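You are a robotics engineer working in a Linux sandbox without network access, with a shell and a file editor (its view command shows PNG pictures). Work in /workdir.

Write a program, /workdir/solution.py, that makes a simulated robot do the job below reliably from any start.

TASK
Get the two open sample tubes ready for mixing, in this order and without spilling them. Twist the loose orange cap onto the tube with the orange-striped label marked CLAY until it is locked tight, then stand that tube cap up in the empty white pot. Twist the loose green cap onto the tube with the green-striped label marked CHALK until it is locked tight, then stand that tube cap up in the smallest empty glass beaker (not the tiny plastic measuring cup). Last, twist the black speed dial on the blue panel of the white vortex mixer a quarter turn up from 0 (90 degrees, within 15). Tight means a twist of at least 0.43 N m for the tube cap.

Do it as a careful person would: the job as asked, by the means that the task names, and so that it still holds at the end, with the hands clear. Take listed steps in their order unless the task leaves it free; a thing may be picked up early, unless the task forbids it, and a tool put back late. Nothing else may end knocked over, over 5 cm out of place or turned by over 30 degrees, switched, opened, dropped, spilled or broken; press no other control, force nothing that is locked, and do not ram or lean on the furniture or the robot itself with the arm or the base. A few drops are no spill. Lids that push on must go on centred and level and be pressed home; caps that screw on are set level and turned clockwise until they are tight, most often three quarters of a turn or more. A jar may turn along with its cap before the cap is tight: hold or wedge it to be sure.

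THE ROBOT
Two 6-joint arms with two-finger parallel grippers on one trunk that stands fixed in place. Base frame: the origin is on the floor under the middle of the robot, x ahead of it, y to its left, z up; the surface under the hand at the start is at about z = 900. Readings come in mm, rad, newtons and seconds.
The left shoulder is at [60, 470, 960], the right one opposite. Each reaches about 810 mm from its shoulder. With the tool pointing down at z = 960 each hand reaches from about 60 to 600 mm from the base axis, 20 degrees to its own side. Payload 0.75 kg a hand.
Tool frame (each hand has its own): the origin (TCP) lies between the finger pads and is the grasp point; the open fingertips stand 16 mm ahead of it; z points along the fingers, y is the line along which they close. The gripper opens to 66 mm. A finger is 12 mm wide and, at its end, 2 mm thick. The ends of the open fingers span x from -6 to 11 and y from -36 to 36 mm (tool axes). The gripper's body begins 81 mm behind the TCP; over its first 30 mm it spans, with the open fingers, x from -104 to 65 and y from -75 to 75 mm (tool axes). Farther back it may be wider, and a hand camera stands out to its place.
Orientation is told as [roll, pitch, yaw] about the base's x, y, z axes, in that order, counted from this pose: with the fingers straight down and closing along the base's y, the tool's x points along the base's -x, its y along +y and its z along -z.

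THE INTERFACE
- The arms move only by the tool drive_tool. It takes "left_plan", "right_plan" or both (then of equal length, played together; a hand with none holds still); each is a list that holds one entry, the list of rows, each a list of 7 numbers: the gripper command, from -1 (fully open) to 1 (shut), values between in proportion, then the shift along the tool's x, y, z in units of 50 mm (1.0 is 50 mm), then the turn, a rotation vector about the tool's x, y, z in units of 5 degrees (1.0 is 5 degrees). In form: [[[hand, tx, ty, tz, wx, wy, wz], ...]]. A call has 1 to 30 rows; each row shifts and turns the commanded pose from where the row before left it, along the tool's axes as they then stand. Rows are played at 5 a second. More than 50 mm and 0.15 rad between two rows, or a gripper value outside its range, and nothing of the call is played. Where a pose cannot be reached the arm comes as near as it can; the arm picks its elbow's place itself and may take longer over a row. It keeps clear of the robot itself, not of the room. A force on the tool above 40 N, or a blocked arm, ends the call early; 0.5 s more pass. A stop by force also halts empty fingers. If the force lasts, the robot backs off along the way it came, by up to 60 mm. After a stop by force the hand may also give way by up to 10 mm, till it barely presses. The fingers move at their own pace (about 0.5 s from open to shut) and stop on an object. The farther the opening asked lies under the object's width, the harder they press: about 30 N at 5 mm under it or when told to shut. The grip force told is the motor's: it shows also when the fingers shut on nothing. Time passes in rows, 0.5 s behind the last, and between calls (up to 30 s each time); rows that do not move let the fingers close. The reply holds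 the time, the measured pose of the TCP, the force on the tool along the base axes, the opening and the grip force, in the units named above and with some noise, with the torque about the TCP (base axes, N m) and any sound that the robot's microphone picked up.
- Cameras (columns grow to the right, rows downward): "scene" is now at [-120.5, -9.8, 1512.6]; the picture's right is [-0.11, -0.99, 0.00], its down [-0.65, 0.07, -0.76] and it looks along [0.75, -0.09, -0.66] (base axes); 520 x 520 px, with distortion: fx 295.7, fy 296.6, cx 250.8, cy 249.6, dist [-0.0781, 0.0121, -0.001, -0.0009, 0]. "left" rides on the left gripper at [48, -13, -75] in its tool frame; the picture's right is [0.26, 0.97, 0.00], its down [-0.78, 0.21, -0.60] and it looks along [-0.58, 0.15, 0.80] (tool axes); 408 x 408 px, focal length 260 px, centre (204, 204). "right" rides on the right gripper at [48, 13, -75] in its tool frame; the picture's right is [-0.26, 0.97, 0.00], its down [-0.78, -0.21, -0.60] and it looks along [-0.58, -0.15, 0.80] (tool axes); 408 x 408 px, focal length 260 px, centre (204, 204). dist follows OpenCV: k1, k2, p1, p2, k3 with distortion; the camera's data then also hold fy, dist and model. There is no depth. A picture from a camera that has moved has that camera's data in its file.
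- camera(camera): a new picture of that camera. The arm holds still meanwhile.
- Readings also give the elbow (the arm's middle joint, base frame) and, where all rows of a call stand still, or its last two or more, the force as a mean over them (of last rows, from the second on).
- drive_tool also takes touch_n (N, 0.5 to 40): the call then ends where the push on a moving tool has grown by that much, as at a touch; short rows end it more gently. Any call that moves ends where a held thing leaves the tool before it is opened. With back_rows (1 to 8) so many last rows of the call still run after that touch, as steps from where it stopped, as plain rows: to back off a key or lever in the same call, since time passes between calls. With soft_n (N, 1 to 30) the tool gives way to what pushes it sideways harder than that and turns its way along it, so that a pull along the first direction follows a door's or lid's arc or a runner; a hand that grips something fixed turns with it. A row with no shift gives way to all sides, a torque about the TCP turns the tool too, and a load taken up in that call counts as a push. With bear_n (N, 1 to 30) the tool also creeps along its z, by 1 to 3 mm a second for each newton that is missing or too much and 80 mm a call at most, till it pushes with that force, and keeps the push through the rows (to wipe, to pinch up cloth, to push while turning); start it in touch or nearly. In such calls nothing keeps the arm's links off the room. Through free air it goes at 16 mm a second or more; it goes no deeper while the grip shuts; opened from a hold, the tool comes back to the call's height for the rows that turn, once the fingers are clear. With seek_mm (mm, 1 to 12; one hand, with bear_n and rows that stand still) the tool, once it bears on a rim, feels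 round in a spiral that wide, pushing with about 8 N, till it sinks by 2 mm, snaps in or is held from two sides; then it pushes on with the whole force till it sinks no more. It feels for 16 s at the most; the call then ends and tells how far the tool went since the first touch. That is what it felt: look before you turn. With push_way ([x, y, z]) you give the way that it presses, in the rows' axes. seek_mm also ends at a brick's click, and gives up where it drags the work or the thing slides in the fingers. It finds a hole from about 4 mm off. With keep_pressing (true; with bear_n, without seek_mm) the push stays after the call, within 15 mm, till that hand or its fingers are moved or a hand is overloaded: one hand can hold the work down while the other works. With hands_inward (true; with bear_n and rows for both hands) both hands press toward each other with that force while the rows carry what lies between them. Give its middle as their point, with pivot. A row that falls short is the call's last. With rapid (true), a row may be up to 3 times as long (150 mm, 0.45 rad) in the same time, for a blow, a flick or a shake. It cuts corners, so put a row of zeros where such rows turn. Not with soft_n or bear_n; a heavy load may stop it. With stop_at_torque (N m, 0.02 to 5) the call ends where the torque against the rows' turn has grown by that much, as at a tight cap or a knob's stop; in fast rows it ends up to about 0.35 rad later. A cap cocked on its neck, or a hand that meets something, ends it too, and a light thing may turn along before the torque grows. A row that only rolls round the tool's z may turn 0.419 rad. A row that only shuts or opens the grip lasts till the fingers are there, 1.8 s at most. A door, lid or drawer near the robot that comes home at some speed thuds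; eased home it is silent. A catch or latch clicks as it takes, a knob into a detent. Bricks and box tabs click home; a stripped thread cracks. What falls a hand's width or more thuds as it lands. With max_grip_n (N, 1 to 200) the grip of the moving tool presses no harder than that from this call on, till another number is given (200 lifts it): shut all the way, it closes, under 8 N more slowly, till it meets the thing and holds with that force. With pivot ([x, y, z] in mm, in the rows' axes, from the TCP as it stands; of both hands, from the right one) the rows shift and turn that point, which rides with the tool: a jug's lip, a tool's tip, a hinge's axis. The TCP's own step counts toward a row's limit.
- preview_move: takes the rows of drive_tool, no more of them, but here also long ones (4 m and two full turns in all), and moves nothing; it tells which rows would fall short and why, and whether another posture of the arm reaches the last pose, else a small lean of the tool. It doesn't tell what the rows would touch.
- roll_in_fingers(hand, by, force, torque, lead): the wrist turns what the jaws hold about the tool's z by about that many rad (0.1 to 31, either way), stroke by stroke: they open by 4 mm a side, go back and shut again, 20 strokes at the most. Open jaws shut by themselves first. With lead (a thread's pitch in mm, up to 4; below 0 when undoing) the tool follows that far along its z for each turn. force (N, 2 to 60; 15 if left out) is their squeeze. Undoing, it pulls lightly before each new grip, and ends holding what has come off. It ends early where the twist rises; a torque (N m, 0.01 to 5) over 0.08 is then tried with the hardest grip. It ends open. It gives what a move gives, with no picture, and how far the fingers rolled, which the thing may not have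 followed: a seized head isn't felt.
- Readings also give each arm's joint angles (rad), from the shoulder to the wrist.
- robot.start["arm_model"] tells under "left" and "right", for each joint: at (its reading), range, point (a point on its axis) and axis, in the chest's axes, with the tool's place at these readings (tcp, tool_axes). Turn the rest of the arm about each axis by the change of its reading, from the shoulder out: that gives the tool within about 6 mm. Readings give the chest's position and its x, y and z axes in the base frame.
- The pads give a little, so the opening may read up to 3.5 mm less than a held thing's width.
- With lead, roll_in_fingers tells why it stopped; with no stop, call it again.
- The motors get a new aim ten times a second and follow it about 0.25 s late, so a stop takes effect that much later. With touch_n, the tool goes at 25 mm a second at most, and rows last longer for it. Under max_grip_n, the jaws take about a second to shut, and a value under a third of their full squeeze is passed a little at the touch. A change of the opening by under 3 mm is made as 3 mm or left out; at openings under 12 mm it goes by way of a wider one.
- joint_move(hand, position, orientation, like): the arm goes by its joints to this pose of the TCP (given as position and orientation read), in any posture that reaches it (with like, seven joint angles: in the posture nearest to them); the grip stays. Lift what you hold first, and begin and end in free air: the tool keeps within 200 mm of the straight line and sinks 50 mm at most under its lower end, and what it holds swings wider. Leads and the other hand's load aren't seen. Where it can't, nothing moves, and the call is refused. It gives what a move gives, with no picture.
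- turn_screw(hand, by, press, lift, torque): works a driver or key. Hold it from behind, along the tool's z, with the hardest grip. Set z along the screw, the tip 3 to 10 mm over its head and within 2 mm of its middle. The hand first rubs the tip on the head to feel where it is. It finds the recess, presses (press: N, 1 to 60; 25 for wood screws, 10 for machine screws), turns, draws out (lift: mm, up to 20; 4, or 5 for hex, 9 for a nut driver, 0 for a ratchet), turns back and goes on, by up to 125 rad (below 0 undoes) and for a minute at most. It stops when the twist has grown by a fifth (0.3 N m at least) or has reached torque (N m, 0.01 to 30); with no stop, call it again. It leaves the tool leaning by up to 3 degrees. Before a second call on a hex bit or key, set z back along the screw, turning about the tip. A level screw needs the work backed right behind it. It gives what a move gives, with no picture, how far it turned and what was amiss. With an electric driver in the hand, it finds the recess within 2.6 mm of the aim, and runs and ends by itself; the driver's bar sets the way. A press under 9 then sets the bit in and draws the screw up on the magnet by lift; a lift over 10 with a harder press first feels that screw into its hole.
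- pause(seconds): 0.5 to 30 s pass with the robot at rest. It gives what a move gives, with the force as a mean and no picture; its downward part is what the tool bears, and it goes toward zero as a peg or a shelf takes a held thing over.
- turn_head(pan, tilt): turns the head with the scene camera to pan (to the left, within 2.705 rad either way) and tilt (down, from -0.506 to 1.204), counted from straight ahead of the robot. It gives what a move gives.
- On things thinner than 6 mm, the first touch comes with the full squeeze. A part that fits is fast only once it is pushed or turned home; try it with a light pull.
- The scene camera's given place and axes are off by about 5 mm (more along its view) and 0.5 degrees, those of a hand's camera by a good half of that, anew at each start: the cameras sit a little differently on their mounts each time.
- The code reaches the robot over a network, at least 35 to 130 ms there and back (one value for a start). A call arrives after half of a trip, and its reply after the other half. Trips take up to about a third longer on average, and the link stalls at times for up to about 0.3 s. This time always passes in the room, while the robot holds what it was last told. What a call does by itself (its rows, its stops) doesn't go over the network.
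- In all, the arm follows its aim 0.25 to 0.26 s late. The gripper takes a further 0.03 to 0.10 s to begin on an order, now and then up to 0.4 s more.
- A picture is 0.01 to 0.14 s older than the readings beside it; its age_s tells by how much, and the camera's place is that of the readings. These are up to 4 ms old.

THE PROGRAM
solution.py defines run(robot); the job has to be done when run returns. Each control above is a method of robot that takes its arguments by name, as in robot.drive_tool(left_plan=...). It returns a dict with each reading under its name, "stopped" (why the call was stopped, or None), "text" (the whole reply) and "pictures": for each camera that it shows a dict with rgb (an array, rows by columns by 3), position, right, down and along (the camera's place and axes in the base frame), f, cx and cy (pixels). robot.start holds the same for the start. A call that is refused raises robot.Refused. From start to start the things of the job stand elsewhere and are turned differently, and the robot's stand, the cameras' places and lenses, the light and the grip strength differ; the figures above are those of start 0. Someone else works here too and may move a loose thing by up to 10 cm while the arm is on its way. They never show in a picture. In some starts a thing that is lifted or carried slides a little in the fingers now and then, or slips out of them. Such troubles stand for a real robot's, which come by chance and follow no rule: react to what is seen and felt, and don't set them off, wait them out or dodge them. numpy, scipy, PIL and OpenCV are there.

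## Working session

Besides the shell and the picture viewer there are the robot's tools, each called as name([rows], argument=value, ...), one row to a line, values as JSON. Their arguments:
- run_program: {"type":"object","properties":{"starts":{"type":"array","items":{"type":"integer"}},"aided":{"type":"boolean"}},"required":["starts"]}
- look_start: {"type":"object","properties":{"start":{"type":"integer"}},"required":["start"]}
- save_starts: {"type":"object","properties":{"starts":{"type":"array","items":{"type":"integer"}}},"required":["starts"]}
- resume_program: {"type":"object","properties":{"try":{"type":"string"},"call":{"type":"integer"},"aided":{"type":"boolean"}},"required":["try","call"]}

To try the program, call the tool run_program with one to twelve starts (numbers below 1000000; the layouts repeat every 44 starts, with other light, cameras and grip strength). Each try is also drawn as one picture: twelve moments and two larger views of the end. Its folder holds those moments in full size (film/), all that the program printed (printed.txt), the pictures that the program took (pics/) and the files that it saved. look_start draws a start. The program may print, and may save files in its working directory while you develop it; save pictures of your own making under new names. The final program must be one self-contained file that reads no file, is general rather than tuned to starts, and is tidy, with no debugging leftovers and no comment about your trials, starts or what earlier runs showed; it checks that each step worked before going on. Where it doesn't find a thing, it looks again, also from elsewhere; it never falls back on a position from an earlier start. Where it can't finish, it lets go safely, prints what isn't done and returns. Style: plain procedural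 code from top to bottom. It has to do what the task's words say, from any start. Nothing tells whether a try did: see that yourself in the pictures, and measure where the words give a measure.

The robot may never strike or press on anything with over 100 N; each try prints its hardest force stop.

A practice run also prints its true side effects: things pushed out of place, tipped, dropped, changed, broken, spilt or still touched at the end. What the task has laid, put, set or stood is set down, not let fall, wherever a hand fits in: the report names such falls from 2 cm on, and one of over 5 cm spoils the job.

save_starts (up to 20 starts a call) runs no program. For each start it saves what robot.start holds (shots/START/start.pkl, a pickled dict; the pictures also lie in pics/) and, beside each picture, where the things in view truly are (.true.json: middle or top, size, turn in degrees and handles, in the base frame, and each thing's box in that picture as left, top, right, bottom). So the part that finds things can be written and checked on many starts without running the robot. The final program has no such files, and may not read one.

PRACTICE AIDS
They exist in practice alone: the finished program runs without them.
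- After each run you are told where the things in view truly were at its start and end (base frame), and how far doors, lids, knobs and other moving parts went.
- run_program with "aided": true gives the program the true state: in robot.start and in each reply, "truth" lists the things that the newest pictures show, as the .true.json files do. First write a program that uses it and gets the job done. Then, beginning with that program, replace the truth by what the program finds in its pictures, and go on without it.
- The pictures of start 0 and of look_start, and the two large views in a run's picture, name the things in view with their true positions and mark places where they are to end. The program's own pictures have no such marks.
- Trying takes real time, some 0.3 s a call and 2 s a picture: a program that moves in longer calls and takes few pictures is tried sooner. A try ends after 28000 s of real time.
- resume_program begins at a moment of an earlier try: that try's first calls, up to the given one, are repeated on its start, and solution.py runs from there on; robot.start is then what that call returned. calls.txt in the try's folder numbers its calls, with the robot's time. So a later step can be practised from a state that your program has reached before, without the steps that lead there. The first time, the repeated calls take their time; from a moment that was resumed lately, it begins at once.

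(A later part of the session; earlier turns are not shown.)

```bash
cd /workdir; cat src/0_head.py src/a_arm.py src/b_view.py
```

```text
"""Cap two sample tubes, stand them in the pot and the beaker, and set the mixer's dial."""
import warnings
from itertools import product

import cv2
import numpy as np
from scipy.optimize import least_squares
from scipy.spatial import cKDTree
from scipy.spatial.distance import cdist
from scipy.spatial.transform import Rotation

warnings.filterwarnings("ignore", message="Gimbal lock")

# The robot (mm, rad).
HANDS = ("left", "right")
SHOULDER = {"left": np.array([60.0, 470, 960]), "right": np.array([60.0, -470, 960])}
UPPER_ARM, FOREARM, HAND_LENGTH, ELBOW_BEND = 305.85, 300.0, 199.7, 0.196
JOINT_LOW = np.array([-3.0, -1.75, 0.1, -3.0, -1.78, -3.0])
JOINT_HIGH = np.array([3.0, 1.2, 3.0, 3.0, 2.17, 3.0])
JOINT_SENSE = {"left": np.array([-1, 1, 1, -1, 1, -1]), "right": np.ones(6)}
JOINT_DEADBAND = np.array([0.0008, 0.0012, 0.0015, 0.003, 0.003, 0.004])
TOOL_DOWN = np.diag([-1.0, 1.0, -1.0])
FULL_OPENING, OPENING = 66.0, 58.0
FINGER_OUTLINE = np.array([[12.4, 13.6, -6], [9.2, 0, 16], [-1.2, 0, 16], [-11.9, 2.9, -14]])
UP = np.array([0.0, 0.0, 1.0])

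# Balls (x, y, z, radius) that enclose an open hand, in its own axes.
FINGER_BALLS = np.array([[4, 3, 10, 7], [2, 6, -6, 11], [8, 10, -26, 13], [-8, 10, -26, 13],
                         [14, 14, -50, 16], [-14, 14, -50, 16], [0, 14, -72, 18]]) + [0, OPENING / 2, 0, 0]
BODY_BALLS = np.vstack([[[0, y, -95, 20] for y in range(-60, 61, 24)], [[0, 0, z, 42] for z in (-140, -172, -205)],
                        [[51, 13, -87, 17], [51, -13, -87, 17], [-55, 0, -126, 23], [-92, 0, -126, 23]]])
HAND_BALLS = np.vstack([BODY_BALLS, FINGER_BALLS, FINGER_BALLS * [1, -1, 1, 1], [[0, 0, z, 12] for z in (-5, -30, -55)]])

# The things (mm).
TABLE, OVERHEAD = 900.0, 1130.0
JOBS = (("CLAY tube", "orange cap", "pot"), ("CHALK tube", "green cap", "beaker"))
THINGS = ("pot", "orange cap", "green cap", "dial", "CLAY tube", "CHALK tube", "beaker")
SIZES = {"tube": (15, 110), "capped tube": (18, 114), "cap": (18, 12), "pot": (32, 90), "beaker": (28, 71)}
RIM, CAP_SEAT = 110.0, 101.5
DIAL_HEIGHT, DIAL_DIP, DIAL_TURN = 58.0, 0.63, np.pi / 2

state = {}


class Trouble(Exception):
    """A step didn't work as meant."""


def form(name):
    """What a thing is, apart from its colour."""
    return "capped tube" if name in state["capped"] else name.split()[-1]
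# ---------------------------------------------------------------- arm geometry

def turn(axis, angle):
    """Rotation matrix about a unit axis."""
    return Rotation.from_rotvec(np.multiply(axis, angle)).as_matrix()


def turn_y(angle):
    c, s = np.cos(angle), np.sin(angle)
    return np.array([[c, 0, s], [0, 1, 0], [-s, 0, c]])


def turn_z(angle):
    c, s = np.cos(angle), np.sin(angle)
    return np.array([[c, -s, 0], [s, c, 0], [0, 0, 1]])


def rotvec(matrix):
    return Rotation.from_matrix(matrix).as_rotvec()


def unit(v):
    return v / np.linalg.norm(v, axis=-1, keepdims=True)


def at_height(point, z):
    return np.array([point[0], point[1], z], float)


def tool_axes(heading, dip, roll=0.0):
    """Tool pointing along a heading and dipping under the horizon, its camera underneath."""
    return turn_z(heading) @ turn_y(dip + np.pi / 2) @ turn_z(roll)


def other(hand):
    return HANDS[hand == "left"]


def outward(hand, point):
    """Heading from a hand's shoulder to a point."""
    return np.arctan2(point[1] - SHOULDER[hand][1], point[0] - SHOULDER[hand][0])


def span(hand, point):
    """Horizontal distance from a hand's shoulder to a point."""
    return np.hypot(point[1] - SHOULDER[hand][1], point[0] - SHOULDER[hand][0])


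def chain(q):
    """TCP, tool axes and elbow for six joint angles, counted from the shoulder."""
    base = turn_z(q[0])
    elbow = (base @ turn_y(q[1] + ELBOW_BEND))[:, 2] * UPPER_ARM
    forearm = base @ turn_y(q[1] + q[2])
    axes = forearm @ turn_z(q[3]) @ turn_y(q[4]) @ turn_z(q[5])
    return elbow + forearm[:, 2] * FOREARM + axes[:, 2] * HAND_LENGTH, axes, elbow


def shoulder(hand):
    return SHOULDER[hand] + state["errors"][hand]["shoulder"]


def forward(hand, q):
    """TCP, tool axes and elbow in the base frame."""
    point, axes, elbow = chain(q)
    return point + shoulder(hand), axes, elbow + shoulder(hand)


def inverse(hand, point, axes, near=None):
    """Joint angles for a pose (elbow up, wrist nearest to `near`); None if out of reach."""
    wrist = point - axes[:, 2] * HAND_LENGTH - shoulder(hand)
    cosine = (wrist @ wrist - UPPER_ARM ** 2 - FOREARM ** 2) / (2 * UPPER_ARM * FOREARM)
    if abs(cosine) > 0.992:
        return None
    bend = np.arccos(cosine)
    heading = np.arctan2(wrist[1], wrist[0])
    lean = (np.arctan2(np.hypot(wrist[0], wrist[1]), wrist[2])
            - np.arctan2(FOREARM * np.sin(bend), UPPER_ARM + FOREARM * cosine))
    local = (turn_z(heading) @ turn_y(lean + bend)).T @ axes
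    pitch, twist = np.arccos(np.clip(local[2, 2], -1, 1)), np.arctan2(local[1, 2], local[0, 2])
    if abs(twist - (0.0 if near is None else near[3])) > np.pi / 2:
        pitch, twist = -pitch, twist - np.pi * np.sign(twist)
    rest = (turn_z(twist) @ turn_y(pitch)).T @ local
    q = np.array([heading, lean - ELBOW_BEND, bend + ELBOW_BEND,
                  twist, pitch, np.arctan2(rest[1, 0], rest[0, 0])])
    return q if leeway(hand, q) > 0 else None


def leeway(hand, q):
    """The angle that is left to the joint nearest its limit."""
    read = q - state["errors"][hand]["joints"]
    return min((read - JOINT_LOW).min(), (JOINT_HIGH - read).min())


def posture(hand, point, axes, near=None):
    """Joint angles for a pose that has to be within reach."""
    q = inverse(hand, point, axes, near)
    if q is None:
        raise Trouble(f"the {hand} arm can't reach {np.round(point)}")
    return q


def give(q):
    """How far each soft joint sags under gravity, and how far friction makes it trail."""
    angles = np.cumsum([q[1], q[2], q[4]]) + [ELBOW_BEND, 0, 0]
    load = np.sin(angles) @ [0.61, 0.60, 0.20]
    sag = np.array([0, 0.026 * load, 0.006, 0, 0.004 * np.sin(angles[2]), 0])
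    drag = np.array([0.0025, 0.004 + 0.0135 * load, 0.006, 0.0025, 0.0035, 0.0025])
    return sag, drag


# ---------------------------------------------------------------- moving

def call(name, **arguments):
    """Use one control of the robot and keep its readings."""
    try:
        reply = getattr(state["robot"], name)(**arguments)
    except state["robot"].Refused as refusal:
        raise Trouble(f"the robot refused: {refusal}") from None
    if "clock" in reply:
        state["reading"] = reply
    return reply


def as_read(hand):
    """An arm's joint angles, TCP and tool axes as its motors tell them."""
    reading = state["reading"]
    q = np.delete(reading[hand + "_joint angles"], 2) * JOINT_SENSE[hand]
    axes = Rotation.from_euler("xyz", reading[hand + "_orientation"]).as_matrix() @ TOOL_DOWN
    return q, np.array(reading[hand + "_position"], float), axes


def corrected(read, errors):
    """The true TCP and tool axes of an arm whose readings have these errors."""
    q, point, axes = read
    (before, old_axes, _), (after, new_axes, _) = chain(q), chain(q + errors["joints"])
    return point + after - before + errors["shoulder"], new_axes @ old_axes.T @ axes


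def joints(hand):
    return as_read(hand)[0] + state["errors"][hand]["joints"]


def pose(hand):
    return corrected(as_read(hand), state["errors"][hand])


def gap(hand):
    return state["reading"][hand + "_finger_gap"]


def rows_between(hand, start, end):
    """The rows that take the commanded pose from start to end."""
    shift, spin = end[0] - start[0], rotvec(start[1].T @ end[1])
    count = int(max(np.linalg.norm(shift) / 48, np.linalg.norm(spin) / 0.145)) + 1
    rows = []
    for k in range(count):
        axes = start[1] @ turn(spin, k / count)
        step = np.r_[axes.T @ shift / 50, np.degrees(spin) / 5] / count
        rows.append([state["grip"][hand]] + step.tolist())
    return rows


def present(hand):
    """The posture that matches an arm's pose, which is read more finely than its joints."""
    q = inverse(hand, *pose(hand), joints(hand))
    return joints(hand) if q is None or abs(q - joints(hand)).max() > 0.02 else q


def drive(hand, postures, **options):
    """Drive through postures, a row each, leading every joint by its error, sag and friction; gives why it stopped."""
    def command(q, way):
        sag, drag = give(q)
        return chain(q - state["errors"][hand]["joints"] - sag + drag * way)

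    q, way = present(hand), state["way"][hand]
    aim, rows, ways = command(q, way), [], []
    for goal in postures:
        moving = abs(goal - q) > JOINT_DEADBAND
        q, way = np.where(moving, goal, q), np.where(moving, np.sign(goal - q), way)
        last, aim = aim, command(q, way)
        rows += rows_between(hand, last, aim)
        ways += [way] * (len(rows) - len(ways))
    for k in range(0, len(rows), 30):
        reply = call("drive_tool", **{hand + "_plan": [rows[k:k + 30]]}, **options)
        if reply["stopped"] or "out of reach" in reply["text"]:
            slacken(hand)
            return reply["stopped"] or "out of reach"
        state["way"][hand] = ways[min(k + 29, len(rows) - 1)]
    return None


def follow(hand, poses, **options):
    """Drive through poses; gives why it stopped."""
    postures = [joints(hand)]
    for point, axes in poses:
        postures.append(posture(hand, point, axes, postures[-1]))
    return drive(hand, postures[1:], **options)


def slacken(hand):
    """Note that the robot has made the measured pose its commanded one."""
    sag, drag = give(joints(hand))
    state["way"][hand] = np.clip(sag / drag, -1, 1)


def line(start, end, step=30.0, spin_step=0.11):
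    """Poses along a straight line, easing into the last one."""
    spin = rotvec(end[1] @ start[1].T)
    count = max(np.linalg.norm(end[0] - start[0]) / step, np.linalg.norm(spin) / spin_step)
    shares = np.arange(1, int(count) + 2) / (int(count) + 1)
    if count > 0.6:
        shares = np.r_[shares[:-1], 1 - 0.3 * shares[0], 1]
    return [(start[0] + (end[0] - start[0]) * s, turn(spin, s) @ start[1]) for s in shares]


def move(hand, point, axes=None, within=1.5, step=30.0):
    """Go straight to a pose and correct until the readings lie near enough to it."""
    axes = pose(hand)[1] if axes is None else axes
    for attempt in range(5):
        here = pose(hand)
        off = np.linalg.norm(point - here[0])
        askew = np.linalg.norm(rotvec(axes @ here[1].T))
        if off < within and askew < 0.008 + 0.004 * within:
            return
        stopped = follow(hand, line(here, (point, axes), step))
        # In a stretched arm the joints' friction alone can read as a force that stops it.
        if stopped and (attempt or joints(hand)[2] > 0.8):
            raise Trouble(f"the {hand} hand was stopped: {stopped}")
    if np.linalg.norm(point - pose(hand)[0]) > within + 6:
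        raise Trouble(f"the {hand} hand doesn't get to {np.round(point)}")


def lifted(hand, q, share=1.0):
    """A posture a good way higher: lifted about the shoulder or, close to that, straight up."""
    point, axes, _ = forward(hand, q)
    near = span(hand, point - HAND_LENGTH * axes[:, 2]) < 270
    straight = inverse(hand, point + 130 * share * UP, axes, q) if near else None
    return q - [0, 0.3 * share, 0, 0, 0, 0] if straight is None else straight


def arm_balls(hand, q):
    """Balls (x, y, z, radius) that enclose a hand and its forearm."""
    point, axes, elbow = forward(hand, q)
    forearm = elbow + np.outer([0.3, 0.5, 0.7, 0.85], point - HAND_LENGTH * axes[:, 2] - elbow)
    return np.vstack([np.c_[point + HAND_BALLS[:, :3] @ axes.T, HAND_BALLS[:, 3]], np.c_[forearm, [42] * 4]])


def lowest(hand, q):
    """The height of a hand's lowest part."""
    point, axes, _ = forward(hand, q)
    return point[2] + (HAND_BALLS[:, :3] @ axes[2] - HAND_BALLS[:, 3]).min()


def raised(hand, q, height=OVERHEAD):
    """A posture lifted until the hand is high over everything."""
    while lowest(hand, q) < height:
        q = lifted(hand, q, 0.1)
    return q


def swing(hand, q):
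    """Go by the joints to a posture in free air, no lower than the way's ends."""
    state["parked"].discard(hand)
    floor = min(lowest(hand, joints(hand)), lowest(hand, q)) - 12
    # The rows may end early where the wrist passes through straight.
    for _ in range(3):
        postures = [joints(hand)]
        for between in np.linspace(joints(hand), q, 200):
            between = raised(hand, between, floor)
            (point, axes, _), (last_point, last_axes, _) = chain(between), chain(postures[-1])
            if np.linalg.norm(point - last_point) > 36 or np.trace(axes @ last_axes.T) < 1 + 2 * np.cos(0.115):
                postures.append(between)
        stopped = drive(hand, postures[1:] + [q])
        if not stopped and abs(joints(hand) - q).max() < 0.25:
            return
        note("swing", hand, stopped, joints(hand), q)
    reposture(hand, q)


def reposture(hand, q):
    """Leave it to the robot to bring an arm into a posture in free air."""
    read = q - state["errors"][hand]["joints"]
    point, axes, _ = chain(read)
    reply = call("joint_move", hand=hand, position=(point + SHOULDER[hand]).tolist(),
                 orientation=Rotation.from_matrix(axes @ TOOL_DOWN).as_euler("xyz").tolist(),
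                 like=np.insert(read * JOINT_SENSE[hand], 2, 0).tolist())
    slacken(hand)
    if reply["stopped"]:
        raise Trouble(f"the {hand} arm was stopped: {reply['stopped']}")


def go_to(hand, point, axes):
    """From high up, swing over a pose and come down to it."""
    swing(hand, raised(hand, posture(hand, point, axes)))
    move(hand, point, axes, within=5)


def rise(hand):
    move(hand, *forward(hand, raised(hand, joints(hand)))[:2], within=25)


def park(*hands):
    """Take hands out of the way of the scene camera and of each other."""
    for hand in hands:
        if hand not in state["parked"]:
            side = 1 if hand == "left" else -1
            swing(hand, inverse(hand, np.array([280, 400 * side, 1200.0]), tool_axes(-0.3 * side, 1.4)))
            state["parked"].add(hand)


def set_grip(hand, opening, **options):
    """Ask for an opening in mm; 0 shuts the fingers."""
    state["grip"][hand] = float(np.clip(1 - 2 * opening / FULL_OPENING, -1, 1))
    row = [state["grip"][hand], 0, 0, 0, 0, 0, 0]
    call("drive_tool", **{hand + "_plan": [[row]]}, **options)
# ---------------------------------------------------------------- pictures

def view_of(picture):
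    """A picture with its camera's place, axes and lens, and its colours on a log scale."""
    colours = np.log(np.asarray(picture["rgb"], np.float32) + 12)
    return {"place": np.array(picture["position"], float),
            "axes": np.array([picture["right"], picture["down"], picture["along"]], float).T,
            "focal": np.array([picture["f"], picture.get("fy", picture["f"])], float),
            "centre": np.array([picture["cx"], picture["cy"]], float),
            "dist": picture.get("dist"), "colours": colours, "grey": colours.mean(2),
            "open": np.pad(np.ones(np.subtract(colours.shape[:2], 4), np.float32), 2)}


def project(view, points):
    """Pixels of points in the base frame."""
    local = (points - view["place"]) @ view["axes"]
    flat = local[..., :2] / np.maximum(local[..., 2:], 1.0)
    if view["dist"] is not None:
        k1, k2, p1, p2, k3 = view["dist"]
        r2 = (flat ** 2).sum(-1, keepdims=True)
        gain = 1 + r2 * (k1 + r2 * (k2 + r2 * k3)) + 2 * (flat @ [[p2], [p1]])
        flat = flat * gain + r2 * [p2, p1]
    return view["centre"] + view["focal"] * flat


def sample(image, pixels):
    """Interpolated values of an image at an array of pixels."""
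    flat = pixels.reshape(-1, 2).astype(np.float32)
    padded = np.resize(flat, (len(flat) // 1024 + 1, 1024, 2))
    values = cv2.remap(image, padded, None, cv2.INTER_LINEAR, borderMode=cv2.BORDER_REPLICATE)
    return values.reshape(-1, *image.shape[2:])[:len(flat)].reshape(pixels.shape[:-1] + image.shape[2:])


def hues(view):
    """Brightness, redness and blueness of each pixel, relative to the white things in the picture."""
    low, high = np.percentile(view["grey"][view["open"] > 0], [70, 95])
    white = np.median(view["colours"][(view["grey"] >= low) & (view["grey"] <= high)], 0)
    return (view["colours"] - white) @ np.float32([[1 / 3, 1, 0], [1 / 3, -1, -1], [1 / 3, 0, 1]])


def finger_corners(hand):
    """The corners of both fingers' outlines in the base frame, as the readings place them."""
    point, axes = pose(hand)
    corners = (FINGER_OUTLINE + [0, gap(hand) / 2, 0]) * np.array([[[1, -1, 1]], [[1, 1, 1]]])
    return point + corners @ axes.T


def aimed(view, errors):
    """A hand camera's view with the place and axes that it truly has, given its arm's errors."""
    point, axes = corrected(view["read"], errors)
    axes = axes @ turn(errors["aim"], 1)
    return dict(view, place=point + axes @ (view["mount"] + errors["eye"]), axes=axes @ view["facing"])


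def look(hand):
    """Take a picture with a hand's camera, and mask the fingers out."""
    view = view_of(call("camera", camera=hand)["pictures"][hand])
    _, point, axes = view["read"] = as_read(hand)
    view["mount"], view["facing"] = (view["place"] - point) @ axes, axes.T @ view["axes"]
    view = aimed(view, state["errors"][hand])
    hidden = np.zeros(view["open"].shape, np.uint8)
    for back, tip, heel, root in project(view, finger_corners(hand)):
        wedge = [tip + 600 * unit(back - tip), tip, heel, heel + 600 * unit(root - heel)]
        cv2.fillPoly(hidden, [np.round(wedge).astype(np.int32)], 1)
    view["open"] *= 1 - cv2.dilate(hidden, np.ones((7, 7), np.uint8))
    return view
```

```bash
cd /workdir; cat src/c_outline.py src/d_calibrate.py src/d_survey.py
```

```text
# ---------------------------------------------------------------- fitting the outlines of round things

def ring(height, radius, start, end, pieces, kind):
    """Pieces of a circle. Its near half runs from -1 to 1, its far half from 1 to 3."""
    marks = np.linspace(start, end, pieces + 1)
    return [(height, height, radius, radius, a, b, *kind) for a, b in zip(marks, marks[1:])]


def flanks(low, high, low_radius, high_radius, pieces, kind):
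    """Pieces of the two sides of a round thing's silhouette."""
    heights, radii = np.linspace(low, high, pieces + 1), np.linspace(low_radius, high_radius, pieces + 1)
    left = [(heights[k], heights[k + 1], radii[k], radii[k + 1], 1, 1, *kind) for k in range(pieces)]
    return left + [(b, a, s, r, -1, -1, *kind) for a, b, r, s, *_ in left]


def puck(low, high, radius):
    """The outline of a dark disc, seen from above."""
    return ring(high, radius, 1, 3, 8, DARKER) + flanks(low, high, radius, radius, 1, DARKER) + ring(low, radius, -1, 1, 8, DARKER)


def outline(view, shape, feet, axes):
    """Pixels along the pieces of a shape's outline, for each of many poses."""
    shares = np.linspace(0, 1, 7)
    height, radius, mark = (shape[:, k, None] + (shape[:, k + 1] - shape[:, k])[:, None] * shares for k in (0, 2, 4))
    toward = view["place"] - feet
    toward = toward - axes * (toward * axes).sum(1, keepdims=True)
    distance = np.linalg.norm(toward, axis=1)[:, None, None]
    graze = np.arccos(np.minimum(1.1 * radius.max() / distance, 0.98))
    angle = graze * np.clip(mark, -1, 1) + (np.pi - graze) * np.maximum(mark - 1, 0)
    frame = np.stack([unit(toward), np.cross(axes, unit(toward)), axes], 1)
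    local = np.stack(np.broadcast_arrays(radius * np.cos(angle), radius * np.sin(angle), height), -1)
    return project(view, feet[:, None, None] + local @ frame[:, None]).astype(np.float32)


def relief(view, blur):
    """The picture's fine detail, scaled so that faint and strong edges count alike."""
    detail = cv2.GaussianBlur(view["grey"], (0, 0), blur) - cv2.GaussianBlur(view["grey"], (0, 0), 2.5 * blur + 0.5)
    detail *= view["open"]
    grain = np.median(abs(detail[view["open"] > 0]))
    return detail / np.sqrt(cv2.GaussianBlur(detail ** 2, (0, 0), 2 * blur + 1) + (3 * grain + 0.001) ** 2)


def evidence(view, detail, width, shape, feet, axes):
    """How well the picture shows a shape in each of many poses, up to 1. An edge counts if it runs along a whole piece."""
    pixels = outline(view, shape, feet, axes)
    along = np.diff(pixels, axis=2)
    length = np.linalg.norm(along, axis=-1) + 1e-6
    middles = pixels[:, :, :-1] + along / 2
    outward_step = along[..., ::-1] * np.float32([-width, width]) / length[..., None]
    inside, on, outside = (sample(detail, middles + k * outward_step) for k in (-1, 0, 1))
    steps, dark_lines = (outside - inside) / 2, (outside + inside) / 3 - on / 1.5
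    step, dark_line = steps.mean(2), dark_lines.mean(2)
    strength = shape[:, 6] * step + shape[:, 7] * dark_line + shape[:, 8] * np.hypot(step, dark_line)
    steadiness = (step ** 2 + dark_line ** 2) / ((steps ** 2 + dark_lines ** 2).mean(2) + 1e-4)
    weight = np.sqrt(length.sum(2))
    return (weight * steadiness * np.tanh(strength)).sum(1) / weight.sum(1)


def climb(score, start, spread, rounds=10):
    """Maximise a score of many parameters by sampling in a shrinking cloud."""
    random = np.random.default_rng(0)
    best, cloud = np.array(start, float), np.diag(np.square(spread))
    for _ in range(rounds):
        tries = np.vstack([best, random.multivariate_normal(best, cloud, 200)])
        elite = tries[np.argsort(-score(tries))[:18]]
        best, cloud = elite.mean(0), 0.25 * cloud + 1.1 * np.cov(elite.T)
    return best, score(best[None])[0]


def fit_shape(view, name, guess, reach, rise=2.5, lean=0.02, axis=UP):
    """Find a round thing within reach of a guess, with its height and lean a little in doubt.

    Gives the score, the thing's foot and its axis."""
    shape = SHAPES[name]
    middle = shape[:, :2].mean()
    prior, doubt = np.r_[guess + middle * axis, 0, 0], np.array([0.7 * reach, 0.7 * reach, rise, lean, lean])
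    pixel = np.linalg.norm(prior[:3] - view["place"]) / view["focal"][0]
    soft, sharp = (view, relief(view, 1.3), 2.2), (view, relief(view, 0.7), 1.2)

    def placed(poses):
        axes = unit(axis + np.c_[poses[:, 3:], 0 * poses[:, 0]])
        return poses[:, :3] - middle * axes, axes

    def score(poses, picture=sharp):
        return evidence(*picture, shape, *placed(poses)) - 0.012 * (((poses - prior) / doubt) ** 2).sum(1)

    random, batches = np.random.default_rng(0), 1 + int((reach / pixel / 20) ** 2)
    tries = prior + doubt * np.c_[random.uniform(-1.4, 1.4, (1000 * batches, 2)), random.normal(0, 0.7, (1000 * batches, 3))]
    rough = np.concatenate([score(batch, soft) for batch in np.split(tries, batches)])
    spread, fits = np.r_[3 * pixel, 3 * pixel, 0.5 * doubt[2:]], []
    for _, start in peaks(rough, tries, 5 * pixel, min(batches + 1, 4)):
        start = climb(lambda poses: score(poses, soft), start, spread, 5)[0]
        fits.append(climb(score, start, 0.5 * spread))
    best, value = max(fits, key=lambda fit: fit[1])
    feet, axes = placed(best[None])
    note("measure", name, view, value, feet[0], axes[0], guess)
    return value, feet[0], axes[0]


def peaks(scores, places, apart, count):
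    """The best-scored places, no two close together."""
    best = []
    while len(best) < count and len(scores):
        top = scores.argmax()
        best.append((scores[top], places[top]))
        far = np.linalg.norm(places[:, :2] - places[top, :2], axis=1) > apart
        scores, places = scores[far], places[far]
    return best


DARKER, BRIGHTER, DARK_LINE, ANY_EDGE = (1.5, 0, 0), (-1.5, 0, 0), (0, 1.5, 0), (0, 0, 1.8)
TUBE_FOOT = flanks(0, 40, 12.3, 13, 2, BRIGHTER) + ring(0, 12.3, -1, 1, 3, BRIGHTER)
SHAPES = {
    "tube": (flanks(0, RIM, 13, 14.2, 7, ANY_EDGE) + ring(0, 13, -1, 1, 3, ANY_EDGE) + ring(RIM, 14.1, 1, 3, 3, ANY_EDGE)
             + ring(55, 12.3, -1, 3, 4, DARKER)),
    "distant tube": (ring(RIM, 14.1, 1, 3, 2, DARKER) + flanks(0, RIM, 13, 14, 4, DARKER)
                     + ring(0, 13, -1, 1, 2, DARKER) + ring(55, 12, 1, 3, 2, DARKER)),
    "cap": puck(0, 12, 17.8),
    "capped tube": puck(CAP_SEAT, CAP_SEAT + 12, 17.8) + TUBE_FOOT,
    "dial": puck(-17, 0, 13.85),
    "rim": flanks(80, RIM, 13.9, 14.0, 2, ANY_EDGE) + ring(RIM, 14.6, -1, 1, 10, DARKER),
    "cap from below": (ring(-0.8, 15.0, -1, 1, 8, BRIGHTER) + flanks(-0.8, 11.2, 17.8, 17.8, 2, ANY_EDGE)
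                       + ring(-0.8, 17.8, -1, 1, 6, ANY_EDGE) + ring(11.2, 17.8, -1, 1, 6, ANY_EDGE)),
    "pot": ring(90, 29.3, -1, 3, 12, DARKER) + ring(0, 28, -1, 1, 3, ANY_EDGE) + flanks(5, 85, 28, 31, 2, ANY_EDGE),
    "rim of pot": ring(90, 29.3, -0.9, 0.9, 6, DARKER),
    "distant pot": ring(90, 27, -1, 3, 8, DARKER) + ring(0, 29, -1, 1, 3, DARKER) + flanks(5, 85, 29, 31, 2, ANY_EDGE),
    "beaker": (ring(70, 26.2, -1, 1, 10, DARK_LINE) + ring(70, 26.4, 1, 1.3, 1, DARK_LINE)
               + ring(70, 26.4, 1.3, 2.7, 3, ANY_EDGE) + ring(70, 26.4, 2.7, 3, 1, DARK_LINE)),
    "rim of beaker": ring(70, 26.2, -0.9, 0.9, 6, DARK_LINE),
    "distant beaker": ring(70, 26.5, -1, 1, 4, DARK_LINE) + flanks(5, 70, 23, 24, 2, DARK_LINE),
}
SHAPES = {name: np.array(pieces) for name, pieces in SHAPES.items()}


# ---------------------------------------------------------------- matching painted things

def circle(centre, radius, across=np.eye(3)[:2], count=12):
    """Points round a circle in the plane of two directions."""
    angles = np.arange(count) * 2 * np.pi / count
    return centre + radius * np.c_[np.cos(angles), np.sin(angles)] @ across


def on_panel(spots, depth=17.0):
    """Points given leftward and upward on the mixer's panel, from the table under its knob's face."""
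    spots = np.reshape(spots, (-1, 2))
    return DIAL_HEIGHT * UP + spots @ PANEL[:2] + depth * PANEL[2]


def cap_pattern(paint, low):
    return [(paint, circle((low + 12) * UP, 5)), (paint, circle((low + 9) * UP, 13)), ("white", circle((low + 6) * UP, 30))]


def painted(hue, paint):
    """How closely each pixel matches a paint, from 0 to 1."""
    return np.exp(-0.5 * (((hue - np.float32(PAINTS[paint])) / np.float32([0.3, 0.15, 0.15])) ** 2).sum(-1))


def resemblance(view, hue, kind, feet):
    """How well the picture shows a kind's pattern of paints at each of many places, from 0 to 1."""
    shares = [sample(painted(hue, paint), project(view, feet[:, None] + points)).mean(1)
              for paint, points in PATTERNS[kind]]
    return np.prod(shares, 0) ** (1 / len(shares))


PAINTS = {"orange": (-0.65, 0.58, -0.55), "green": (-0.7, -0.57, -0.42), "blue": (-0.72, -0.28, 0.19),
          "black": (-1.25, 0, 0.04), "white": (-0.1, 0, 0)}
PANEL = np.array([[0, 1, 0], [np.sin(DIAL_DIP), 0, np.cos(DIAL_DIP)], [np.cos(DIAL_DIP), 0, -np.sin(DIAL_DIP)]])
PATTERNS = {
    "orange cap": cap_pattern("orange", 0), "CLAY tube": cap_pattern("orange", CAP_SEAT),
    "green cap": cap_pattern("green", 0), "CHALK tube": cap_pattern("green", CAP_SEAT),
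    "dial": [("black", on_panel(circle(0, 8, np.eye(2)), 0)),
             ("blue", on_panel([(y, z) for y in (-21, 22, 66) for z in (-20, -10, 0, 10)])),
             ("white", on_panel([(y, z) for y in (-15, 5, 25, 45, 65) for z in (-35, 36)]))],
}
# ---------------------------------------------------------------- calibrating the arms
# The joints' readings are off by degrees, the shoulders and cameras by millimetres.
# Pictures of the two caps from many postures tell by how much.

MARKS = ("orange cap", "green cap")
DOUBTS = {"joints": np.array([0.025, 0.006, 0.006, 0.06, 0.05, 0.05]), "shoulder": np.array([8.0, 5, 2]),
          "aim": np.full(3, 0.005), "eye": np.full(3, 1.2)}


def find_fingertips(hand, view):
    """Correct the place of a hand's camera by the fingertips, if they show clearly against the table."""
    corners = finger_corners(hand)
    along = np.diff(corners, axis=1)[:, :, None]
    points = corners[:, :-1, None] + np.linspace(0.1, 0.9, 6)[:, None] * along
    shift = np.zeros(3)
    for reach in (22, 14, 8, 4):
        pixels = project(view, points - shift)
        normals = unit(project(view, points - shift + 0.01 * along) - pixels) @ [[0, 1], [-1, 0]]
        normals[0] *= -1
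        offsets = np.arange(-reach, reach + 0.1, 0.25)
        across = pixels[..., None, :] + normals[..., None, :] * offsets[:, None]
        rise = np.gradient(sample(cv2.GaussianBlur(np.exp(view["grey"]), (0, 0), 0.7), across), axis=-1)
        edges = pixels + normals * offsets[rise.argmax(-1)][..., None]
        fit = least_squares(lambda s: ((project(view, points - s) - edges) * normals).sum(-1).ravel(),
                            shift, loss="soft_l1")
        shift = fit.x
    if np.mean(abs(fit.fun) < 1) >= 0.9:
        state["errors"][hand]["eye"] = state["errors"][hand]["eye"] + shift @ pose(hand)[1]


def viewpoints(hand, marks, count):
    """A round of widely differing postures, high over the bench, from which a hand's camera has marks in view."""
    view, (point, axes) = look(hand), pose(hand)
    find_fingertips(hand, view)
    clear, options = cv2.erode(view["open"], disc(26)), []
    tries = np.random.default_rng(count).uniform([-0.5, -0.8, 0.75, -1.2, 0.2, -2.7], [0.5, 0.6, 1.9, 1.2, 1.9, 2.7], (12000, 6))
    for q in tries + [outward(hand, marks.mean(0)), 0, 0, 0, 0, 0]:
        there, turned, _ = forward(hand, q)
        if (there[2] < 1210 and 180 < there[0] < 520 and abs(there[1] - 0.3 * SHOULDER[hand][1]) < 290
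                and turned[2, 2] < -0.2 and lowest(hand, q) > OVERHEAD - 35
                and sample(clear, project(view, point + (marks - there) @ turned @ axes.T)).min() > 0.5):
            options.append(q)
    if len(options) < count:
        raise Trouble(f"the {hand} hand can't get the caps into view")
    options, chosen = np.array(options), [0]
    apart = cdist(options * [2, 2, 2, 1, 1, 0.4], options * [2, 2, 2, 1, 1, 0.4])
    while len(chosen) < count:
        chosen.append(apart[chosen].min(0).argmax())
    return sorted(options[chosen], key=lambda q: q[5])


def sight_marks(hand, marks, count):
    """Where the marks show from several postures: (hand, view, number of the mark, pixel) for each sighting."""
    sightings = []
    for q in viewpoints(hand, marks, count):
        swing(hand, q)
        view = look(hand)
        for number, name in enumerate(MARKS):
            for _, lead in leads_in(view, name, marks[number], 110)[:1]:
                score, foot, axis = fit_shape(view, "cap", lead, 8, rise=15, lean=0.06)
                if score > SURE["cap"]:
                    sightings.append((hand, view, number, project(view, foot + 6 * axis)))
    park(hand)
    return sightings


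def fit_errors(sightings, marks):
    """The errors of both arms that best explain the sightings, and by how many pixels they miss each."""
    def unpacked(x):
        parts = [dict(zip(DOUBTS, np.split(half, [6, 9, 12]))) for half in x[:30].reshape(2, 15)]
        errors = {hand: {kind: state["errors"][hand][kind] + part[kind] * DOUBTS[kind] for kind in DOUBTS}
                  for hand, part in zip(HANDS, parts)}
        return errors, marks + np.c_[1.5 * x[30:].reshape(2, 2), [6, 6]]

    def misses(x):
        errors, places = unpacked(x)
        return np.array([project(aimed(view, errors[hand]), places[number]) - pixel for hand, view, number, pixel in sightings])

    x = np.zeros(34)
    for loss, grain in (("soft_l1", 3.0), ("cauchy", 1.0), ("cauchy", 0.4)):
        x = least_squares(lambda x: np.r_[misses(x).ravel() / grain, x], x, loss=loss, f_scale=2.5, max_nfev=15).x
    return unpacked(x)[0], np.linalg.norm(misses(x), axis=1)


def calibrate():
    """Find the arms' errors, so that both hands and the scene camera agree on where things are."""
    for count in (8, 9, 12):
        state["places"].clear()
        survey(MARKS)
        marks = np.array([state["places"][name] for name in MARKS])
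        sightings = sight_marks("left", marks, count) + sight_marks("right", marks, count)
        errors, misses = fit_errors(sightings, marks)
        note("calibration", [[e * (1 if kind in ("eye", "shoulder") else 100) for kind, e in errors[hand].items()] for hand in HANDS], misses)
        if all(sum(sighting[0] == hand for sighting, miss in zip(sightings, misses) if miss < 1.5) >= 1.4 * count for hand in HANDS):
            state["errors"] = errors
            return
    raise Trouble("the hands' pictures of the caps don't agree")
# ---------------------------------------------------------------- surveying the bench

CELL = 5.0
GRID = np.stack(np.meshgrid(np.arange(100, 900, CELL), np.arange(-800, 800, CELL), [TABLE], indexing="ij"), -1)[:, :, 0]


def disc(radius):
    return cv2.getStructuringElement(cv2.MORPH_ELLIPSE, (2 * radius + 1,) * 2)


def bare_table(view):
    """Mask of the pixels that show the bare table top."""
    ahead = np.round(project(view, GRID[50:100, 100:220].reshape(-1, 3)))
    colours = cv2.GaussianBlur(view["colours"], (0, 0), 0.9)
    detail = (colours - cv2.GaussianBlur(view["colours"], (0, 0), 2.0)).mean(2)
    rough = np.sqrt(cv2.GaussianBlur(detail ** 2, (0, 0), 1.2))
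    usual = np.median(sample(colours, ahead), 0)
    plain = ((rough < 0.003 + 2 * np.median(sample(rough, ahead)))
             & (abs((colours - usual).mean(2)) < 0.35) & (np.ptp(colours - usual, axis=2) < 0.08))
    plain = cv2.morphologyEx(plain.astype(np.uint8), cv2.MORPH_OPEN, disc(2))
    labels = cv2.connectedComponents(plain, connectivity=4)[1].astype(np.float32)
    bare = (labels == np.bincount(sample(labels, ahead).astype(int))[1:].argmax() + 1).astype(np.float32)
    return cv2.dilate(bare, disc(2))


def silhouette(view, name, margin):
    """Mask of the pixels that a thing covers, with a margin in mm."""
    radius, height = SIZES[form(name)]
    foot = state["places"][name]
    hull = project(view, np.vstack([circle(foot, radius + margin), circle(foot + height * UP, radius + margin)]))
    return cv2.fillConvexPoly(np.zeros(view["grey"].shape, np.uint8), cv2.convexHull(hull.astype(np.int32)), 1) > 0


def leads_in(view, kind, around=np.array([500.0, 0, TABLE]), reach=560):
    """The places within reach where a picture best shows a kind of thing, with their scores."""
    feet = around + np.stack(np.meshgrid(np.arange(-reach, reach, 4.0), np.arange(-reach, reach, 2.5), [0]), -1).reshape(-1, 3)
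    feet = feet[(feet[:, 0] > state["edge"]) & (np.minimum(span("left", feet.T), span("right", feet.T)) < 800)]
    feet = feet[sample(view["open"], project(view, feet + 10 * UP)) > 0.5]
    hue = hues(view)
    if kind in PATTERNS:
        middle = cv2.dilate(painted(hue, PATTERNS[kind][0][0]), disc(2))
        feet = feet[sample(middle, project(view, feet + PATTERNS[kind][0][1].mean(0))) > 0.3]
        return peaks(resemblance(view, hue, kind, feet), feet, 40, 3) if len(feet) else []
    pale = cv2.GaussianBlur(hue[..., 0], (0, 0), 1.5)
    feet = feet[sample(pale, project(view, feet + 15 * UP)) > -0.55]
    shape = SHAPES["distant " + kind if view["dist"] is not None else kind]
    detail, width = (relief(view, 0.6), 1.1) if view["dist"] is not None else (relief(view, 1.3), 2.2)
    scores = [evidence(view, detail, width, shape, part, 0 * part + UP) for part in np.array_split(feet, 40)]
    return peaks(np.concatenate(scores), feet, 40, 8)


def warmth(view, foot):
    """Above 0 for the orange stripe and brown clay in a tube, below 0 for the green stripe and white chalk."""
    redness = cv2.GaussianBlur(hues(view)[..., 1], (0, 0), 0.9)
    around = np.median(sample(redness, project(view, circle(foot + 10 * UP, 28))))
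    label = np.vstack([circle(foot + height * UP, 13.7, count=48) for height in range(40, 80, 2)])
    bottom = np.vstack([circle(foot + height * UP, radius) for height in (3, 8, 13) for radius in (3, 6, 9)])
    label, bottom = (sample(redness, project(view, points)) - around for points in (label, bottom))
    return np.clip(label.max() + label.min(), -0.1, 0.1) + np.clip(2.5 * np.median(bottom), -0.05, 0.1)


def lidded(view, kind, foot):
    """Whether a tube or beaker has something coloured or dark in place of an open mouth."""
    brightness, *tint = np.median(sample(hues(view), project(view, circle(foot + (SIZES[kind][1] - 8) * UP, 8))), 0)
    return np.linalg.norm(tint) > 0.25 or (kind == "beaker" and brightness < -0.6)


def inspect(place, side=1):
    """A slanting picture of a place on the table, from the nearer hand and from one side or the other."""
    hand = min(HANDS, key=lambda h: span(h, place))
    veer = side * (0.3 if hand == "left" else -0.3)
    if span(hand, place) > 520 or (side < 0 and span(hand, place) > 450):
        axes = tool_axes(outward(hand, place) + veer, 0.6, np.pi)
        point = at_height(place, 1125) - max(165, span(hand, place) - 560) * unit(at_height(axes[:, 2], 0))
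    else:
        axes = tool_axes(outward(hand, place), np.pi / 2, 0 if side > 0 else 0.8)
        point = at_height(place, 1125) + np.clip(span(hand, place) - 200, 40, 130) * axes[:, 0]
    park(other(hand))
    go_to(hand, point, axes)
    view = look(hand)
    rise(hand)
    return view


def confirm(kind, lead, side):
    """Look closely at a lead; gives the thing's place and warmth, or None if it is something else."""
    view = inspect(lead, side)
    if kind in PATTERNS:
        score, foot = (leads_in(view, kind, lead, 45) or [(0, lead)])[0]
    else:
        score, foot, _ = fit_shape(view, kind, lead, 26)
    note("confirm", kind, score, foot, warmth(view, foot))
    if score < SURE["pattern" if kind in PATTERNS else kind] or (kind in ("tube", "beaker") and lidded(view, kind, foot)):
        return None
    return at_height(foot, TABLE), warmth(view, foot)


def find(kind, missing, scene):
    """Find the missing things of a kind: follow up the scene picture's leads, then search the bench."""
    def count_near(place, places):
        return sum(np.linalg.norm(place - each) < 32 for each in places)

    found, tried, taken = [], [], list(state["places"].values())
    for lookout in [None] + LOOKOUTS:
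        if len(found) == len(missing):
            break
        view = scene if lookout is None else inspect(np.array(lookout))
        for score, lead in leads_in(view, kind)[:5]:
            if len(found) == len(missing) or score < 0.27 or count_near(lead, taken) or count_near(lead, tried) > 1:
                continue
            note("lead", kind, score, lead)
            if kind.endswith("cap") and score > 0.6:
                thing = fit_shape(view, "cap", lead, 6, rise=0.3, lean=0.003)[1], 0
            else:
                thing = confirm(kind, lead, -1 if count_near(lead, tried) else 1)
            tried.append(lead)
            if thing and not count_near(thing[0], taken):
                found.append(thing)
                taken.append(thing[0])
    if len(found) < len(missing):
        raise Trouble("can't find the " + " and the ".join(missing))
    if len(found) > 1 and abs(found[0][1] - found[1][1]) < 0.1:
        found = [(place, warm + (confirm(kind, place, -1) or (place, 0))[1]) for place, warm in found]
    for name, (place, _) in zip(missing, sorted(found, key=lambda thing: -thing[1])):
        state["places"][name] = place


def map_clutter(view, bare):
    """Points that fill what else may stand on the table, as high as the scene picture allows."""
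    hidden = (bare < 0.5).astype(np.uint8)
    for name in state["places"]:
        if name != "dial":
            hidden[silhouette(view, name, 18)] = 0
    hidden = cv2.morphologyEx(hidden, cv2.MORPH_OPEN, disc(3)).astype(np.float32)
    columns, points = GRID[::2, ::2].reshape(-1, 3), []
    columns = columns[columns[:, 0] > state["edge"] + 20]
    for height in range(0, 105, 10):
        columns = columns[sample(hidden, project(view, columns + height * UP)) > 0.5]
        points.append(columns + height * UP)
    return np.vstack(points)


def survey(names=THINGS):
    """Park the hands, bring the places of things up to date and map the clutter."""
    park(*HANDS)
    pictures = [call("camera", camera="scene")["pictures"]["scene"] for _ in range(2)]
    scene = view_of(dict(pictures[0], rgb=np.mean([picture["rgb"] for picture in pictures], 0)))
    bare, detail = bare_table(scene), relief(scene, 0.9)
    state["edge"] = GRID[np.argmax(sample(bare, project(scene, GRID[:, 100:220])).mean(1) > 0.5), 0, 0]
    wanted = [name for name in names if name not in state["done"]]
    for name in wanted:
        if name in state["places"] and name in state["looks"]:
            area = silhouette(scene, name, 3)
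            note("same", name, np.corrcoef(detail[area], state["looks"][name][area])[0, 1])
            if np.corrcoef(detail[area], state["looks"][name][area])[0, 1] < 0.6:
                del state["places"][name]
    kinds = {name: "tube" if form(name) == "tube" else name for name in wanted if name not in state["places"]}
    for kind in dict.fromkeys(kinds.values()):
        find(kind, [name for name in kinds if kinds[name] == kind], scene)
    state["looks"] = {name: detail for name in wanted if name != "dial"}
    state["clutter"] = cKDTree(map_clutter(scene, bare))
    park(*HANDS)
    note("survey", scene)


SURE = {"tube": 0.34, "rim": 0.2, "cap from below": 0.25, "capped tube": 0.26, "cap": 0.55, "pot": 0.5, "rim of pot": 0.4,
        "beaker": 0.34, "rim of beaker": 0.25, "dial": 0.45, "pattern": 0.4}
LOOKOUTS = [(x, y, TABLE) for y in (-300, -100, 100, 300) for x in (640, 430)]
```

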